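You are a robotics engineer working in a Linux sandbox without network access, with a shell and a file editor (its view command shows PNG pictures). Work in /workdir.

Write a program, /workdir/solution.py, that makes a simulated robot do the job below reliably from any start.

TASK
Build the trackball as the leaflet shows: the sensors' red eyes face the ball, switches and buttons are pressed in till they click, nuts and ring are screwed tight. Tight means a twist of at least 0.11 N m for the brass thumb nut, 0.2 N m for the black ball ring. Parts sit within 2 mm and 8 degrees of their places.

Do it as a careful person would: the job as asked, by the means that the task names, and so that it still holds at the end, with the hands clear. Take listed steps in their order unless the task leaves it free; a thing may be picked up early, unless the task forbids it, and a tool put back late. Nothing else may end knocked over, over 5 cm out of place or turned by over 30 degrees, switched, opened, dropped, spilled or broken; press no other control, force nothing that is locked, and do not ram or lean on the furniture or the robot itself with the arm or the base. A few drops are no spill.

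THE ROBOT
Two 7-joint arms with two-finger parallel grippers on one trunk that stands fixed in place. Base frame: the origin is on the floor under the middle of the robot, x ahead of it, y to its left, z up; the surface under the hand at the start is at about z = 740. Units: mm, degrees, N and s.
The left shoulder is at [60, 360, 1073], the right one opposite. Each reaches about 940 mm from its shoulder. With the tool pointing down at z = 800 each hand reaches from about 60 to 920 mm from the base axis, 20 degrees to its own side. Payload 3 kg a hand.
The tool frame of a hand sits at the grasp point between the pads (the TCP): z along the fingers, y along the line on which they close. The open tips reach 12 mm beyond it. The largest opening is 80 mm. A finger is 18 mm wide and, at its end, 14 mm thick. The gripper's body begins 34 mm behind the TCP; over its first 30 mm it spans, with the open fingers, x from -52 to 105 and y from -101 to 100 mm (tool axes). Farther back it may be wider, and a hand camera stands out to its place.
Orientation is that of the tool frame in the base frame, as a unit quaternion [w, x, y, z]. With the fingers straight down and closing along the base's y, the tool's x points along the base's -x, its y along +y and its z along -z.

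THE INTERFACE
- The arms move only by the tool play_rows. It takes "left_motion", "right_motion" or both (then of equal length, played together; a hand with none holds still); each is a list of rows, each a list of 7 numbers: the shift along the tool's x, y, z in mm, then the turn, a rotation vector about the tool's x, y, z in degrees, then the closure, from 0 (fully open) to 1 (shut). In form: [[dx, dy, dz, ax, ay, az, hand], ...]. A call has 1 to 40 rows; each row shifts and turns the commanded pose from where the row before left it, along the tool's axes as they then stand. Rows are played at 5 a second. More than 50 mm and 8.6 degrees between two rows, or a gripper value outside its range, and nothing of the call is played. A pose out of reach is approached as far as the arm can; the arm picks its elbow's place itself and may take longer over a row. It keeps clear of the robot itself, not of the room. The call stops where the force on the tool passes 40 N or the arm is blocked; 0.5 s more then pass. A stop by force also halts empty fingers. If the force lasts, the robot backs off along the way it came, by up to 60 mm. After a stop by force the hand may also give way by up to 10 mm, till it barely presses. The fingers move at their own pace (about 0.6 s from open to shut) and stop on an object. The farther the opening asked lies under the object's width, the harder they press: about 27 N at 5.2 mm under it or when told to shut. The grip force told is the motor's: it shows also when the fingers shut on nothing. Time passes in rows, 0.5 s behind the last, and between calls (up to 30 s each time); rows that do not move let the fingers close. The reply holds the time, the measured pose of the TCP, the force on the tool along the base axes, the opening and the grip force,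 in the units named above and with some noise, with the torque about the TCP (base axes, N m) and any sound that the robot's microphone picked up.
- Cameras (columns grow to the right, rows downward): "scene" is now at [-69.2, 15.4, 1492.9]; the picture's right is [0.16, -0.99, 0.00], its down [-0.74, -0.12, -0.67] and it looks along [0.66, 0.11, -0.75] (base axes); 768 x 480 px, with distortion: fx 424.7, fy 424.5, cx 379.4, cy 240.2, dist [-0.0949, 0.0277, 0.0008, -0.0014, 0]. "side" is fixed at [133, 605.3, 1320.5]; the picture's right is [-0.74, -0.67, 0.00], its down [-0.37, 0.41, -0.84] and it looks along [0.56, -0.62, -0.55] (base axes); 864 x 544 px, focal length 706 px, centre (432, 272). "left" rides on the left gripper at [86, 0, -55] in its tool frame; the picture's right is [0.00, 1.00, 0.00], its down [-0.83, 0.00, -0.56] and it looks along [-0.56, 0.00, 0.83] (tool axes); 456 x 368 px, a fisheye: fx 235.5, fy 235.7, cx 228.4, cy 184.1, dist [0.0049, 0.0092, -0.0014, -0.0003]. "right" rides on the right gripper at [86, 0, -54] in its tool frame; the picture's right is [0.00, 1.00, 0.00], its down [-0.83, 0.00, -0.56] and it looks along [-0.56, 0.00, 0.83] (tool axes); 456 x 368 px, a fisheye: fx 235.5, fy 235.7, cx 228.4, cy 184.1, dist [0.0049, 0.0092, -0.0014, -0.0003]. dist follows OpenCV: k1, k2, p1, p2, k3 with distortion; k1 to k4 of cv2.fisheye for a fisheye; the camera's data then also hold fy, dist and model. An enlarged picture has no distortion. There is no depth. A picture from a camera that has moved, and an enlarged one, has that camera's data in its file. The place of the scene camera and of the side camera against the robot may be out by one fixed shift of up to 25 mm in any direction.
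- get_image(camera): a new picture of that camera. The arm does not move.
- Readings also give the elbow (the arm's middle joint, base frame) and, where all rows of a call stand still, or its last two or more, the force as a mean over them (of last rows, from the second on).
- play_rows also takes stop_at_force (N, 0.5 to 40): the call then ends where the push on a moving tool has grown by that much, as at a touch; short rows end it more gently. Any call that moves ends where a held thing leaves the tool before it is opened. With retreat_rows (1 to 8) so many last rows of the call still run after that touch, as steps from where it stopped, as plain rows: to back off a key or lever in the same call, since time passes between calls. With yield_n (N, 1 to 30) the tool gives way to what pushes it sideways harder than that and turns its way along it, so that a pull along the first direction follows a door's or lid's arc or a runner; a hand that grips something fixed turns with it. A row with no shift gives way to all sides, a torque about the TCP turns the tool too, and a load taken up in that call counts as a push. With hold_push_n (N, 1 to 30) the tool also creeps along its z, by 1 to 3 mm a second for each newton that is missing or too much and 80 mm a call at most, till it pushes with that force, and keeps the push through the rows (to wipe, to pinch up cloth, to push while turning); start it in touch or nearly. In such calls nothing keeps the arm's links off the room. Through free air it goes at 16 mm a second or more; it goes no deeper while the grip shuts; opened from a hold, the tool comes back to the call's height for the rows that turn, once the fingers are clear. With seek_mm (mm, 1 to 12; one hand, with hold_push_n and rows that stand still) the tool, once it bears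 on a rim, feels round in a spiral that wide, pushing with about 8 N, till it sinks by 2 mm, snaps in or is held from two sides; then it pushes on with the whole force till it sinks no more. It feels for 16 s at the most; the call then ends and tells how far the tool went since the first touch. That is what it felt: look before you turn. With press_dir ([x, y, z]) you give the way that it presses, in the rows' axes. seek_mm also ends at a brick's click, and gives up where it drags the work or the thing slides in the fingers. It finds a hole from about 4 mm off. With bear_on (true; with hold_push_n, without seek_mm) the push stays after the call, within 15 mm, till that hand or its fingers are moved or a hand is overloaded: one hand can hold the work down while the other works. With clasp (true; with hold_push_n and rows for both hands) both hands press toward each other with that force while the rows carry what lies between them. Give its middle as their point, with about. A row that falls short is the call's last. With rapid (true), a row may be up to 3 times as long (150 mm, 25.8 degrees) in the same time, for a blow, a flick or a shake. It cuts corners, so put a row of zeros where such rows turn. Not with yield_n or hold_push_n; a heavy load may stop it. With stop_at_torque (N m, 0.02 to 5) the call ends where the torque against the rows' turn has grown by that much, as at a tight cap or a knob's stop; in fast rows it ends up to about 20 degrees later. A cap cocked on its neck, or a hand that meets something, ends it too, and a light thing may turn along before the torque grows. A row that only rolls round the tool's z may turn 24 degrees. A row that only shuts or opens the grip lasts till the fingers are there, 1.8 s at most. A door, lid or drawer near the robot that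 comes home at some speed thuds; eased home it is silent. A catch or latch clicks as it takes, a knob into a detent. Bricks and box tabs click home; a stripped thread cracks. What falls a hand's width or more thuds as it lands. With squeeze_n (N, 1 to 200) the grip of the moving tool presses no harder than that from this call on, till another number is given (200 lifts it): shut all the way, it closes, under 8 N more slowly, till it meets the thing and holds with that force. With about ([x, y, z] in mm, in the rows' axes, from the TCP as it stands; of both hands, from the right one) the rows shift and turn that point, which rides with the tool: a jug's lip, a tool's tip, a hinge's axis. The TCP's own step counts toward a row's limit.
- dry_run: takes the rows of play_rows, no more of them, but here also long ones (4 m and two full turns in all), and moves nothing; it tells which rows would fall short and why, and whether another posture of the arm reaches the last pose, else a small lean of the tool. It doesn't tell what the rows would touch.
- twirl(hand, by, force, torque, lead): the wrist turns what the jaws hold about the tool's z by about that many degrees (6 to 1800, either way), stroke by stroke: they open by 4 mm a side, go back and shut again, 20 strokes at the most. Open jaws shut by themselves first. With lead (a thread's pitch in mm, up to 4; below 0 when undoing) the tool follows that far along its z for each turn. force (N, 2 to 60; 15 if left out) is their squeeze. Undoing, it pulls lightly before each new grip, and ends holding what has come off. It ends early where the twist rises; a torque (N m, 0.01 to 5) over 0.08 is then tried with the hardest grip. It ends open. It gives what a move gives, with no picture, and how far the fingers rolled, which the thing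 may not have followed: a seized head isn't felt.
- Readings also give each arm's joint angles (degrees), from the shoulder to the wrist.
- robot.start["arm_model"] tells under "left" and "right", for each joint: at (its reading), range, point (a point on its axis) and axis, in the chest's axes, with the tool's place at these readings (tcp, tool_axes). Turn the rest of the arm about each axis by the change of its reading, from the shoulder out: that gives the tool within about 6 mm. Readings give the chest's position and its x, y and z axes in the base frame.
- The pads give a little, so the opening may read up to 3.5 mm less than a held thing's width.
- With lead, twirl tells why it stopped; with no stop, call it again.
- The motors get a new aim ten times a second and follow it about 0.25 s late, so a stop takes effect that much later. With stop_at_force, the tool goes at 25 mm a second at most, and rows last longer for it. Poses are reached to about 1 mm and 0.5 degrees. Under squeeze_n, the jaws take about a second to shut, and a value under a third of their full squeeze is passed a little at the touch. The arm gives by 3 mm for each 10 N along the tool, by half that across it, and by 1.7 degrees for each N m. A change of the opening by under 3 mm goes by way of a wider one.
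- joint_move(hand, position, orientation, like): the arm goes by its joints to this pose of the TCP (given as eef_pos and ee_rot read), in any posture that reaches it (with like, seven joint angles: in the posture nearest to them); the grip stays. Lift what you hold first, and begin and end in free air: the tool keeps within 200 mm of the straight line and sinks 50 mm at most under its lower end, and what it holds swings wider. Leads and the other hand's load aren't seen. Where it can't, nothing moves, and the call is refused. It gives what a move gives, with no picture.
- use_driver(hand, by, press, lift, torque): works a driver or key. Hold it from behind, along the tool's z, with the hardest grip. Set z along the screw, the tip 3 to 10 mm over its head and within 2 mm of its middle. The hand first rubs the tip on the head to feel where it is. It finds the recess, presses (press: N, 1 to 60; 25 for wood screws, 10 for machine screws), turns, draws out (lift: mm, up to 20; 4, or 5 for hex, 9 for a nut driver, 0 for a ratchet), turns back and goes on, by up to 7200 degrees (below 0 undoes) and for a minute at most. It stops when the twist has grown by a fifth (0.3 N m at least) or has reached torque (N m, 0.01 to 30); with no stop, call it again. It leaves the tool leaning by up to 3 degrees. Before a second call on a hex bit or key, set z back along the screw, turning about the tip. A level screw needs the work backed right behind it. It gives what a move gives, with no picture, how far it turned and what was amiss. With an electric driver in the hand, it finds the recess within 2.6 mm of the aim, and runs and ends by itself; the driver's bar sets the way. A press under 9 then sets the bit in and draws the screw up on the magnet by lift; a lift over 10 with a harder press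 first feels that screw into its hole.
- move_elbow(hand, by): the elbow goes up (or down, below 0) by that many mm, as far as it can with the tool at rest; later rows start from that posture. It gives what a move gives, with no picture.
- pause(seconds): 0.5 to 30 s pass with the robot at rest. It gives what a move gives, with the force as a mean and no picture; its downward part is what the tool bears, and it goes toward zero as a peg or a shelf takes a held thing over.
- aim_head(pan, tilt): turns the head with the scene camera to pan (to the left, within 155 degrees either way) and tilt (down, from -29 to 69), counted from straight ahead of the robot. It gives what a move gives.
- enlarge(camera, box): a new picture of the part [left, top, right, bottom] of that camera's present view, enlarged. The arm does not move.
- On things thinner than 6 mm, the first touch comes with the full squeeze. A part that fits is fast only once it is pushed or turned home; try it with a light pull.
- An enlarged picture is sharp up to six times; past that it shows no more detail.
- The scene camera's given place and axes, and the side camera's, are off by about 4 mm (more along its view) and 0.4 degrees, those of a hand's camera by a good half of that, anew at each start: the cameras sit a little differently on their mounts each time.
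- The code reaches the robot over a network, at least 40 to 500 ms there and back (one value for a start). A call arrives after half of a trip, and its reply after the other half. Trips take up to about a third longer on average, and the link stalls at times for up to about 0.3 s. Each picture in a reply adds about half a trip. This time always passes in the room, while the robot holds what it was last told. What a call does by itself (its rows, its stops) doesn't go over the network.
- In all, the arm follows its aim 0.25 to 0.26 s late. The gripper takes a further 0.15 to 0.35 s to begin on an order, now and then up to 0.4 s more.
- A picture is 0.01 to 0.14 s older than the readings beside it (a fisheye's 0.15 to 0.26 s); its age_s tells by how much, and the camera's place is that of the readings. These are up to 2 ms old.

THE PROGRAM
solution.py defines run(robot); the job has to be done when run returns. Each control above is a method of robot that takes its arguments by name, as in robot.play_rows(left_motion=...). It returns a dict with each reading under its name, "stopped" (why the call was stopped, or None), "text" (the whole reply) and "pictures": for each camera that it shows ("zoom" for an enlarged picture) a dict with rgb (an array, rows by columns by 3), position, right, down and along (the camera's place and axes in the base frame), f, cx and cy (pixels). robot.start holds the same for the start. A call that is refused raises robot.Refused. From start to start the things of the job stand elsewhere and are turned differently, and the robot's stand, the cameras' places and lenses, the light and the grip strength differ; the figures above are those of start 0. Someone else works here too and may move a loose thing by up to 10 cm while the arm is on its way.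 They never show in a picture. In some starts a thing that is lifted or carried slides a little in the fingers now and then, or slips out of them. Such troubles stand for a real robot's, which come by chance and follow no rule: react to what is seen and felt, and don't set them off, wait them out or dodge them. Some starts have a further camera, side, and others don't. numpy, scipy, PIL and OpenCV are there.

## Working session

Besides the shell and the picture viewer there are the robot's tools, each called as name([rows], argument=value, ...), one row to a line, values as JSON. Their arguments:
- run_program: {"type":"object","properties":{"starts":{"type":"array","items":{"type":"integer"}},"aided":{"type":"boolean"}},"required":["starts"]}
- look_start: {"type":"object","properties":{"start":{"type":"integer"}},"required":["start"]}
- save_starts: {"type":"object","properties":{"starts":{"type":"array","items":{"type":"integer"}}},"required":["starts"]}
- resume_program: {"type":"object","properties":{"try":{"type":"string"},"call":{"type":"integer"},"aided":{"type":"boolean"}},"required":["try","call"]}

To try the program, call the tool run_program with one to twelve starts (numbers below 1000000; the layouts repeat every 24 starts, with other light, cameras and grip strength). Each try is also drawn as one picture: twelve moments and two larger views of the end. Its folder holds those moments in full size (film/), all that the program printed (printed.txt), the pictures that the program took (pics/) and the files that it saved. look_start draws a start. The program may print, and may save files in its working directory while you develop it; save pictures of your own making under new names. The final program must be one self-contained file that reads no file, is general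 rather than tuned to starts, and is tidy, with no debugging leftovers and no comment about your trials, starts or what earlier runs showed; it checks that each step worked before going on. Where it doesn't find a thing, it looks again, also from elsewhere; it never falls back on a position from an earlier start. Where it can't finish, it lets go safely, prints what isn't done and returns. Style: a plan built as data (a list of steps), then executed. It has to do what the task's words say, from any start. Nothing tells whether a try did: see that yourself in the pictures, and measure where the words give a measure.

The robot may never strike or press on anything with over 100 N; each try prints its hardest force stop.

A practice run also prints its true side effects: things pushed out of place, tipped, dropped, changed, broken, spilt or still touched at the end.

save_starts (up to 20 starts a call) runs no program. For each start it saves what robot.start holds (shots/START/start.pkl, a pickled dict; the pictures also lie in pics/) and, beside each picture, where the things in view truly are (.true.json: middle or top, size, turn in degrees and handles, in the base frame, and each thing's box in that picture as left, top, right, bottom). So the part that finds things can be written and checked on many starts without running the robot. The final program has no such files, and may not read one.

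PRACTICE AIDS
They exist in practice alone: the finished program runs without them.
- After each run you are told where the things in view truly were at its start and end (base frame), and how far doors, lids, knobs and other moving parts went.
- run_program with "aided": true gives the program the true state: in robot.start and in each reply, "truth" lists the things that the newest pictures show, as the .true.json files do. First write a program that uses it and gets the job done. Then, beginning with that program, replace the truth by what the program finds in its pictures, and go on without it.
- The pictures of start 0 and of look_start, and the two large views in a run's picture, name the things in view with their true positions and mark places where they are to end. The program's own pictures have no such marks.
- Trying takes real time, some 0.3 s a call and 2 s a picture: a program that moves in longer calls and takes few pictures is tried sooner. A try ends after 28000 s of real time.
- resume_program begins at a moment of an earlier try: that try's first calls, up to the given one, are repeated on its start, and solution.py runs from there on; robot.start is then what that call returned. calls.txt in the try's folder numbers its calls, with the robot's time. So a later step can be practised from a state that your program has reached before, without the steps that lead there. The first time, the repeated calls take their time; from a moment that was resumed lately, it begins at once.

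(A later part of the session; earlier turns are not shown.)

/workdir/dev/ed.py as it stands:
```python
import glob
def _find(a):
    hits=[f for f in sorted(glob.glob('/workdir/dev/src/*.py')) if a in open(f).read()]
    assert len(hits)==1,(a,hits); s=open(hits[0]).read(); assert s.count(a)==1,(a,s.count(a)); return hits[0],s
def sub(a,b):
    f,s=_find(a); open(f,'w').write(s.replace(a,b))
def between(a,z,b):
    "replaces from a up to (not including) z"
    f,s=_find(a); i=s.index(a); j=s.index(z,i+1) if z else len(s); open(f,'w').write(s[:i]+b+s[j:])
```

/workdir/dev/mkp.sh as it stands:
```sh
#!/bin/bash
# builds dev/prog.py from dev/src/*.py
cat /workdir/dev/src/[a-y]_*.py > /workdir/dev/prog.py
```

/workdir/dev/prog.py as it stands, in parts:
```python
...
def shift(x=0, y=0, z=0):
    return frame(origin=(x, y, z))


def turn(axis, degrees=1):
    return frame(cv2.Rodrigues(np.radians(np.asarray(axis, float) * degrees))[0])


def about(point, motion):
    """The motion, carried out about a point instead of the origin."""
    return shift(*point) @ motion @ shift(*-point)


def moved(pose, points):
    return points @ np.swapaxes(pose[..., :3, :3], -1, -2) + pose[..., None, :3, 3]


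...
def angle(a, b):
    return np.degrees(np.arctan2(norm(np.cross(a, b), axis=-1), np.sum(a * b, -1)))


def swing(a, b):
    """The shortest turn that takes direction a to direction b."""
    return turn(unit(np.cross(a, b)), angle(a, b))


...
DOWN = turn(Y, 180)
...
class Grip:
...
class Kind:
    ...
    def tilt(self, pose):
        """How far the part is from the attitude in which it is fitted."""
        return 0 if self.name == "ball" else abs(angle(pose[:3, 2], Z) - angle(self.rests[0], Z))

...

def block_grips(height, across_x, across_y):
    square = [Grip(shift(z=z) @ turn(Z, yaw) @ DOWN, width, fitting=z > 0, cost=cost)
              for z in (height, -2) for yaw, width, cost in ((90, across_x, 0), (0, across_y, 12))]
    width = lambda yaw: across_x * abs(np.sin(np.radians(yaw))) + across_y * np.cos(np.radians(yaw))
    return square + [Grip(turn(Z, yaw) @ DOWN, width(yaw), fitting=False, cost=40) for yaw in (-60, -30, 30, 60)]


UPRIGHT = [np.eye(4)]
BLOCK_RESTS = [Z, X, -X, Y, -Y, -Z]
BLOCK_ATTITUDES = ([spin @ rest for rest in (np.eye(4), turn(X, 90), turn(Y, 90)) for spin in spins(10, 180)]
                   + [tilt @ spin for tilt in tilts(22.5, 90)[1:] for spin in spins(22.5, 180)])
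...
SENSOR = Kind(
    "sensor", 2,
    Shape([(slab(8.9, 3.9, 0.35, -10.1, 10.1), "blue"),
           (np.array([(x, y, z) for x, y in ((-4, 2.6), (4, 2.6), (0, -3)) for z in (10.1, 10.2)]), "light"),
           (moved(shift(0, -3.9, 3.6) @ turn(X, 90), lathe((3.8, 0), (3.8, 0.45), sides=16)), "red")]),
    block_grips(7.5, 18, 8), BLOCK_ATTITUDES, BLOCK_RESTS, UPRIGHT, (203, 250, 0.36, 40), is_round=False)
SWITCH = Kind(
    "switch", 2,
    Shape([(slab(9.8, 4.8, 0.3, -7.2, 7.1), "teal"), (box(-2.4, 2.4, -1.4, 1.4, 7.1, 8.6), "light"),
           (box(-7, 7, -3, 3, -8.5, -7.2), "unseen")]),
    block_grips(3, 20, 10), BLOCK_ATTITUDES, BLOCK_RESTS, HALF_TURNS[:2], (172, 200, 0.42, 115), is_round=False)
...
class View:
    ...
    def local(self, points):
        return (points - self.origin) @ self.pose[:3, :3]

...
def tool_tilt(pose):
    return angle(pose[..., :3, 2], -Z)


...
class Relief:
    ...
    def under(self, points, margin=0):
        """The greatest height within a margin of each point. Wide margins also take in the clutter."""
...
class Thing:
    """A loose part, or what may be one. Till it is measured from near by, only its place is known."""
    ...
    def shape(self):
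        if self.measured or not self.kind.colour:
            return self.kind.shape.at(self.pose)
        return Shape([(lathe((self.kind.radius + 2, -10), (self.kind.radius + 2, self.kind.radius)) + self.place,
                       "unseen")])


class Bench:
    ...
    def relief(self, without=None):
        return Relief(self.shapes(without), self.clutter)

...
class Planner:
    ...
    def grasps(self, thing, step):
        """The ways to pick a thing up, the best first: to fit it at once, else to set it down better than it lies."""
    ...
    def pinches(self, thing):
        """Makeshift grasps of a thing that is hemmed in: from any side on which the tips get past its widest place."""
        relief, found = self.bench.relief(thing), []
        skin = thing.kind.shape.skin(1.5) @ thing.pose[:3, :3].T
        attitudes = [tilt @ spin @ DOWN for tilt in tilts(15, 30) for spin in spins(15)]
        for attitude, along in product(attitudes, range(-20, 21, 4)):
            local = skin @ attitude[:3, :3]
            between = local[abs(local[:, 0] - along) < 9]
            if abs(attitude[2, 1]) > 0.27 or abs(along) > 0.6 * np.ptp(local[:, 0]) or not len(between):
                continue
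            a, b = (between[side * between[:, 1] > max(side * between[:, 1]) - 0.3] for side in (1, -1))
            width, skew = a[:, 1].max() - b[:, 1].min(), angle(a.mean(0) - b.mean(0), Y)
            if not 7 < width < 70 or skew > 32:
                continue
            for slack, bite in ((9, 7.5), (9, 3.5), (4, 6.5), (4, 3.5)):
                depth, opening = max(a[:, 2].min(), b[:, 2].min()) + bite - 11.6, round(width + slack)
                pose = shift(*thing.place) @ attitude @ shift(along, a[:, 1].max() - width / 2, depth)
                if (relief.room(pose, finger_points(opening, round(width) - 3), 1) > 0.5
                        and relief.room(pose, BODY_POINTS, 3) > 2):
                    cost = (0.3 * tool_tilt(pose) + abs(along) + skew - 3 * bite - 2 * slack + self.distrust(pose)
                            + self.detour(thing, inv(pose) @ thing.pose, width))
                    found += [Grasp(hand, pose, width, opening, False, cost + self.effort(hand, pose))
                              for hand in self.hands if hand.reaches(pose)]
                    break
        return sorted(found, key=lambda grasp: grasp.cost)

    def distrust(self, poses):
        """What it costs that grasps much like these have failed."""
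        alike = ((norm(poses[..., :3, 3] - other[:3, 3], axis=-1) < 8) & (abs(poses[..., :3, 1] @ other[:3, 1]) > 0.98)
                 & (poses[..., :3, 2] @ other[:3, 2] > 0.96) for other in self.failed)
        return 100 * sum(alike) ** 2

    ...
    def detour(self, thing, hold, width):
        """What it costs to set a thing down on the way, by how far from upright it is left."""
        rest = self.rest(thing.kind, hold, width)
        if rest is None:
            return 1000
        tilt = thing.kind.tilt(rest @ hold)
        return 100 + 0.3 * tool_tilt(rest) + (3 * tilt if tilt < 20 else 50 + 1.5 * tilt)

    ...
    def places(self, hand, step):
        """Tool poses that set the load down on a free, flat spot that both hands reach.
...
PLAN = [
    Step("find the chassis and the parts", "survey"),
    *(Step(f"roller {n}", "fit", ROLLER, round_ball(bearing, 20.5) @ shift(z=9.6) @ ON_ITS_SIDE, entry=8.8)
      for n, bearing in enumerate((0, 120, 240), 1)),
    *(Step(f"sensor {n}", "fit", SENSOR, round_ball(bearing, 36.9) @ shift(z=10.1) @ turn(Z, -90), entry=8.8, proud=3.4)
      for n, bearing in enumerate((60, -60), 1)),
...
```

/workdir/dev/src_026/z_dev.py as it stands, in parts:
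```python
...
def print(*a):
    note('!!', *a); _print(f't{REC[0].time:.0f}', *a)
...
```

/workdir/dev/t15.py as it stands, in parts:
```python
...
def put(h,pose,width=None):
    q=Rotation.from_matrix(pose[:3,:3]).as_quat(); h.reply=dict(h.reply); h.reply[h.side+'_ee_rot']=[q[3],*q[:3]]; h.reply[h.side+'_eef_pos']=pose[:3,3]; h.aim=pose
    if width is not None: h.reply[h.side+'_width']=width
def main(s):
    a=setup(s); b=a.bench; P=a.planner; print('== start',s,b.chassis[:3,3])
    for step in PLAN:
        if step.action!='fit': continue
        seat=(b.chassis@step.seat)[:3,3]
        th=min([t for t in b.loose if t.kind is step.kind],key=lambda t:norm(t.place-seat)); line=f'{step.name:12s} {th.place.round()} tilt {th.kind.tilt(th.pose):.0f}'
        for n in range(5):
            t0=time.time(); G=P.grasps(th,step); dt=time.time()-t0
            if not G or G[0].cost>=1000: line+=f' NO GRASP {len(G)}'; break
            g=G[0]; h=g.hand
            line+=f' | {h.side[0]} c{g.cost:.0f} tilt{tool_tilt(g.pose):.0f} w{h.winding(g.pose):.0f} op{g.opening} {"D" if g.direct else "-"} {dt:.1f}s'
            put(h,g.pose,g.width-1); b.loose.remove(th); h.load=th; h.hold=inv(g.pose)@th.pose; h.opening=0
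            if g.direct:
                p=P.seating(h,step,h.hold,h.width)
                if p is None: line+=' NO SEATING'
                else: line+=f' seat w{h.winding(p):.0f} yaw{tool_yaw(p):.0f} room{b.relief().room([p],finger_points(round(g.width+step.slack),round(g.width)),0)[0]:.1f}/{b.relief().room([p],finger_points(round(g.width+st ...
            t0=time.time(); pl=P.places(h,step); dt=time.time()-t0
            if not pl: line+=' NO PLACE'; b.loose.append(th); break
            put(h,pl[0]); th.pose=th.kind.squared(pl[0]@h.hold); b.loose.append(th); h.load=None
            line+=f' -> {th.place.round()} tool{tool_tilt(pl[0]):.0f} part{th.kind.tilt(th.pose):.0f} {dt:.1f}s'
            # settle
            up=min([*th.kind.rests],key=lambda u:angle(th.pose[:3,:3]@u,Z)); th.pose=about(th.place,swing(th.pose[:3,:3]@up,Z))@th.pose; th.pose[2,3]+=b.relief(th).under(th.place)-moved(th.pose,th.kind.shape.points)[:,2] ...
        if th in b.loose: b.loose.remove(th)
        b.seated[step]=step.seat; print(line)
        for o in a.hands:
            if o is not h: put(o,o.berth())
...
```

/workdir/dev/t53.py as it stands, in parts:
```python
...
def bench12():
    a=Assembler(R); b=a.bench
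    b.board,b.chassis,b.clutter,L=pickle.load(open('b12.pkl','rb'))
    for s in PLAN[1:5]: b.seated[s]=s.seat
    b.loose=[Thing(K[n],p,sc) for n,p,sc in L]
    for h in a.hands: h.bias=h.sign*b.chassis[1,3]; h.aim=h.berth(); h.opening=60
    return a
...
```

```bash
cd /workdir/dev; cp prog.py prog_026.py; python3 - <<'E'
from ed import *
between('def block_grips(height, across_x, across_y):','UPRIGHT = [np.eye(4)]','''def block_grips(height, across_x, across_y):
    """Square grips, high and low; grips nearer to a broad side, for a block that lies flat; and oblique ones."""
    width = lambda yaw: across_x * abs(np.sin(np.radians(yaw))) + across_y * np.cos(np.radians(yaw))
    return ([Grip(shift(z=z) @ turn(Z, yaw) @ DOWN, width(yaw), fitting=z > 0, cost=cost)
             for z in (height, -2) for yaw, cost in ((90, 0), (0, 12))]
            + [Grip(shift(0, y, height) @ turn(Z, 90) @ DOWN, across_x, fitting=False, cost=10) for y in (2, -2)]
            + [Grip(turn(Z, yaw) @ DOWN, width(yaw), fitting=False, cost=40) for yaw in (-60, -30, 30, 60)])


''')
sub('''            if not 7 < width < 70 or skew > 32:
                continue
''','''            wedge = np.ptp(local[abs(local[:, 0] - along) < 12, 1]) - width    # what squeezes it out of the pads
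            if not 7 < width < 70 or skew > 32:
                continue
''')
sub('''                    cost = (0.3 * tool_tilt(pose) + abs(along) + skew - 3 * bite - 2 * slack + self.distrust(pose)
                            + self.detour(thing, inv(pose) @ thing.pose, width))''','''                    cost = (0.3 * tool_tilt(pose) + abs(along) + skew + 12 * wedge - 3 * bite - 2 * slack
                            + self.distrust(pose) + self.detour(thing, inv(pose) @ thing.pose, width))''')
E
sh mkp.sh; python3 t53.py | grep -A4 -E '^[0-9]'
cat > t56.py <<'E'
from t53 import *
from multiprocessing import Pool
def one(i):
    rng=np.random.default_rng(i); a=bench12(); b=a.bench; P=a.planner
    kind,step=((SENSOR,PLAN[5]),(SWITCH,PLAN[7]))[i%2]
    while True:
        xy=np.array([rng.uniform(470,850),rng.uniform(-330,250),0]); rel=b.relief()
        if rel.under(xy,16)<748 and rel.under(xy,16)-rel.under(xy)<.5: break
    pose=shift(*xy)@turn(Z,rng.uniform(0,360))@(turn(X,rng.choice([90,-90])) if i%6<4 else turn(Y,90) if i%12<6 else turn(X,180))
    line=f'{kind.name} {xy[:2].round()} '
    for n in range(7):
        up=min(kind.rests,key=lambda u:angle(pose[:3,:3]@u,Z)); pose=about(pose[:3,3],swing(pose[:3,:3]@up,Z))@pose
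        pose[2,3]+=b.relief().under(pose[:3,3])-moved(pose,kind.shape.points)[:,2].min()
        seen=shift(*rng.normal(0,1,2),rng.uniform(-.7,.1))@about(pose[:3,3],turn(rng.normal(0,1,3)))@pose
        th=Thing(kind,seen,1,True); b.loose.append(th)
        G=[g for g in P.grasps(th,step) if g.cost<900] or P.pinches(th)
        if not G: return line+' NONE'
        g=G[0]; h=g.hand; line+=f'| t{kind.tilt(seen):.0f} {h.side[0]} c{g.cost:.0f} tool{tool_tilt(g.pose):.0f} '
        if g.direct: return f'{n} '+line
        put(h,g.pose,g.width-1); b.loose.remove(th); h.load=th; h.hold=inv(g.pose)@seen; h.opening=0
        pl=P.places(h,step)
        if not pl: return line+' NO PLACE'
        put(h,pl[0]); pose=pl[0]@h.hold; h.load=None
    return 'STUCK '+line
with Pool(2) as p:
    for o in p.imap(one,range(int(sys.argv[1]))): print(o,flush=True)
E
timeout 550 python3 t56.py 30
```

```text
121 0.7564575645756457 [ 816.74  113.01  750.52  -25.84 -113.38  113.78]
  grasps []
    left 292 tilt 15 w 20.8 30 axis [-0.09 -0.   -1.  ] hold [12.   -0.44 10.61] z 763.9
    left 298 tilt 15 w 21.3 30 axis [ 0.17  0.06 -0.98] hold [12.    0.98  9.83] z 763.1
    left 299 tilt 15 w 22.4 31 axis [-0.33 -0.06 -0.94] hold [12.   -1.51  9.96] z 763.2
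--
164 0.8950617283950617 [ 812.84  128.51  750.9   -12.56 -122.17  118.45]
  grasps []
    left 281 tilt 15 w 27.1 36 axis [-0.68 -0.03  0.74] hold [-8.  -0.  11.6] z 764.2
    left 290 tilt 15 w 22.2 31 axis [-0.3   0.02 -0.95] hold [12.   -1.29  6.67] z 760.5
    left 300 tilt 15 w 25.7 35 axis [-0.47  0.03  0.88] hold [-8.   -0.34 11.19] z 763.7
--
192 0.9076923076923077 [ 816.11  124.12  750.29    0.72 -128.73  125.56]
  grasps []
    left 275 tilt 30 w 20.5 29 axis [ 0.   -0.02  1.  ] hold [-4.   -0.02 10.98] z 761.8
    left 286 tilt 15 w 23.4 32 axis [-0.5  -0.03  0.87] hold [-12.    -1.55   6.94] z 760.1
    left 303 tilt 15 w 22.1 31 axis [-0.26  0.04  0.96] hold [-12.    -1.17  10.52] z 763.4
--
216 0.8831168831168831 [ 810.36  135.84  750.85    0.96 -128.36  125.19]
  grasps []
    left 279 tilt 30 w 20.5 29 axis [-0.   -0.02  1.  ] hold [-8.   -0.04  8.76] z 762.4
    left 287 tilt 15 w 23.4 32 axis [-0.5  -0.03  0.87] hold [-12.    -1.58   6.88] z 760.6
    left 303 tilt 15 w 22.1 31 axis [-0.27  0.04  0.96] hold [-12.    -1.19  10.46] z 763.9
1 sensor [ 486. -320.] | t90 r c210 tool42 | t1 r c0 tool1 
2 switch [664. 221.] | t89 l c274 tool0 | t90 r c178 tool48 | t0 l c12 tool0 
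2 sensor [ 541. -298.] | t91 r c312 tool1 | t89 r c174 tool29 | t2 r c1 tool2 
2 switch [ 503. -193.] | t89 r c301 tool1 | t91 l c177 tool49 | t0 r c14 tool0 
2 sensor [801. -15.] | t91 l c329 tool17 | t90 l c170 tool48 | t1 r c5 tool1 
2 switch [ 490. -108.] | t91 r c302 tool1 | t91 l c173 tool49 | t1 l c12 tool1 
2 sensor [845.  37.] | t90 l c299 tool30 | t91 l c192 tool31 | t1 r c7 tool1 
2 switch [ 765. -199.] | t91 r c307 tool1 | t90 r c187 tool30 | t1 r c14 tool1 
1 sensor [591. 127.] | t90 l c191 tool48 | t1 r c7 tool1 
2 switch [ 801. -164.] | t90 r c322 tool6 | t93 r c184 tool33 | t2 r c14 tool2 
4 sensor [ 833. -210.] | t179 r c438 tool12 | t180 l c345 tool48 | t90 r c299 tool0 | t89 r c166 tool35 | t2 r c2 tool2 
3 switch [526. 208.] | t178 l c432 tool2 | t179 l c345 tool30 | t89 l c176 tool29 | t1 l c13 tool1 
2 sensor [565. 219.] | t89 l c318 tool7 | t91 l c179 tool49 | t1 r c7 tool1 
2 switch [799. 166.] | t90 l c251 tool0 | t89 l c182 tool29 | t1 l c14 tool1 
2 sensor [ 786. -121.] | t89 r c304 tool1 | t89 r c180 tool30 | t2 r c1 tool2 
1 switch [477. 186.] | t89 l c178 tool47 | t1 l c14 tool1 
1 sensor [ 506. -128.] | t90 l c173 tool36 | t1 r c4 tool1 
2 switch [ 552. -106.] | t92 r c313 tool4 | t89 l c172 tool47 | t1 l c12 tool1 
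1 sensor [622.  86.] | t91 l c255 tool43 | t1 r c7 tool1 
1 switch [588.  87.] | t90 l c180 tool36 | t1 l c14 tool1 
2 sensor [576. -63.] | t89 r c332 tool1 | t91 r c182 tool49 | t1 r c1 tool1 
1 switch [ 740. -278.] | t91 r c195 tool31 | t2 r c15 tool2 
2 sensor [490.  -8.] | t178 r c409 tool47 | t90 r c175 tool31 | t2 r c2 tool2 
3 switch [ 519. -264.] | t179 r c424 tool1 | t179 l c348 tool48 | t90 r c169 tool36 | t2 r c13 tool2 
2 sensor [684.   0.] | t89 l c265 tool0 | t89 l c168 tool47 | t2 r c5 tool2 
2 switch [ 531. -330.] | t88 r c310 tool2 | t90 l c180 tool48 | t1 r c13 tool1 
1 sensor [496.  83.] | t90 l c182 tool30 | t0 r c5 tool0 
2 switch [ 735. -148.] | t89 r c255 tool0 | t90 r c172 tool48 | t1 r c14 tool1 
2 sensor [ 761. -311.] | t89 r c310 tool1 | t91 l c179 tool49 | t2 r c4 tool2 
2 switch [ 519. -318.] | t91 r c307 tool1 | t91 r c172 tool37 | t3 r c13 tool3 
```

```bash
cd /workdir/dev; cat src/z_drop.txt; cat mkdrop.sh
```

```text
# ---- practice only: let parts fall in transit, and fill in from the truth what a survey misses
CHANCE = dict(roller=.3, wheel=.5, sensor=.3, switch=.3, cover=.3, nut=.25, ball=.3, ring=.35, button=.3)
FILL = False
SEED = 1
DROPPED = set()
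_insert = Assembler.insert
def _drop(self, hand, step):
    rng = np.random.default_rng([int(abs(hand.robot.start['left_eef_pos'][0]) * 10), PLAN.index(step), SEED])
    if step not in DROPPED and rng.random() < CHANCE[step.kind.name]:
        DROPPED.add(step)
        seating = self.planner.seating(hand, step, hand.hold, hand.width)
        self.make_room(hand)
        goals = self.planner.route(hand, shift(z=step.entry + 34) @ seating @ shift(y=2.5 * hand.hold[1, 3]))
        speed = rng.choice([40, 16])
        poses = [p for a, b in zip([hand.aim, *goals], goals) for p in hand.path(a, b, speed)]
        k = int(rng.integers(len(poses))); poses = (poses + poses[-1:] * 3)[:k + 3]; rows = hand.rows(poses)
        for r in rows[k:]: r[6] = float(1 - (hand.width + 8) / 80)
        hand.play(rows, poses[-1]); hand.set_fingers(0); hand.robot.pause(seconds=2)
        note('DROP', step.kind.name, 'speed', speed, 'row', k, 'at', (poses[k] @ hand.hold)[:3, 3])
        if not step.kind.colour: hand.look(np.array([*poses[k][:2, 3], 750]), 150)
        raise Setback('injected drop')
    DROPPED.add(step)
    return _insert(self, hand, step)
Assembler.insert = _drop
def _fill(r, b, m):
    if not r: return
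    T = {}
    for name, k, rep in [e for e in REC[0].log if e[0] == 'enlarge'][-8:]:
        for t in rep.get('truth', []): T[t['name'], tuple(round(c / 4) for c in t['centre'])] = t
    for kind in KINDS:
        seats = [b.seat(s)[:3, 3] for s in b.seated if s.kind is kind]
        true = [t for t in T.values() if t['name'].split()[-1] == kind.name and t['centre'][0] < 920 and (kind is not BALL or 'yellow' in t['name'])
                and all(norm((t['centre'] - s)[:2]) > 5 for s in seats)]
        near = lambda th, t: norm((th.place - t['centre'])[:2]) < 13
        for t in true:
            if not any(near(th, t) for th in b.loose if th.kind is kind):
                note('MISS', kind.name, t['centre'], 'tilt', t['tilt'])
                wrong = [th for th in b.loose if th.kind is kind and not any(near(th, u) for u in true)]
                if FILL:
                    if wrong: b.loose.remove(wrong[-1])
                    b.loose.append(Thing(kind, shift(*t['centre']) @ shift(z=11 * (kind is COVER)) @ kind.attitudes[0], 0.6))
            elif any(s.kind is kind for s in DROPPED if s not in b.seated): note('seen', kind.name, t['centre'], 'tilt', t['tilt'])
spy(Bench, 'take_stock', _fill)
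#!/bin/bash
bash /workdir/dev/mkp.sh; cat /workdir/dev/prog.py /workdir/dev/src/z_dev.py /workdir/dev/src/z_drop.txt > /workdir/solution.py; cd /workdir; python3 -c "import solution"
```

```bash
cd /workdir/dev; sed -i 's/^SEED = 1/SEED = 2/; s/^CHANCE = .*/CHANCE = dict(roller=.2, wheel=.3, sensor=.35, switch=.35, cover=.2, nut=.15, ball=.2, ring=.25, button=.2)/' src/z_drop.txt; bash mkdrop.sh; tail -45 /workdir/solution.py | head -6
```

```text
            open('trace.txt', 'w').write('\n'.join(TRACE) + '\n'); pickle.dump((REC[0].log, FITS), open('log.pkl', 'wb'))

# ---- practice only: let parts fall in transit, and fill in from the truth what a survey misses
CHANCE = dict(roller=.2, wheel=.3, sensor=.35, switch=.35, cover=.2, nut=.15, ball=.2, ring=.25, button=.2)
FILL = False
SEED = 2
```

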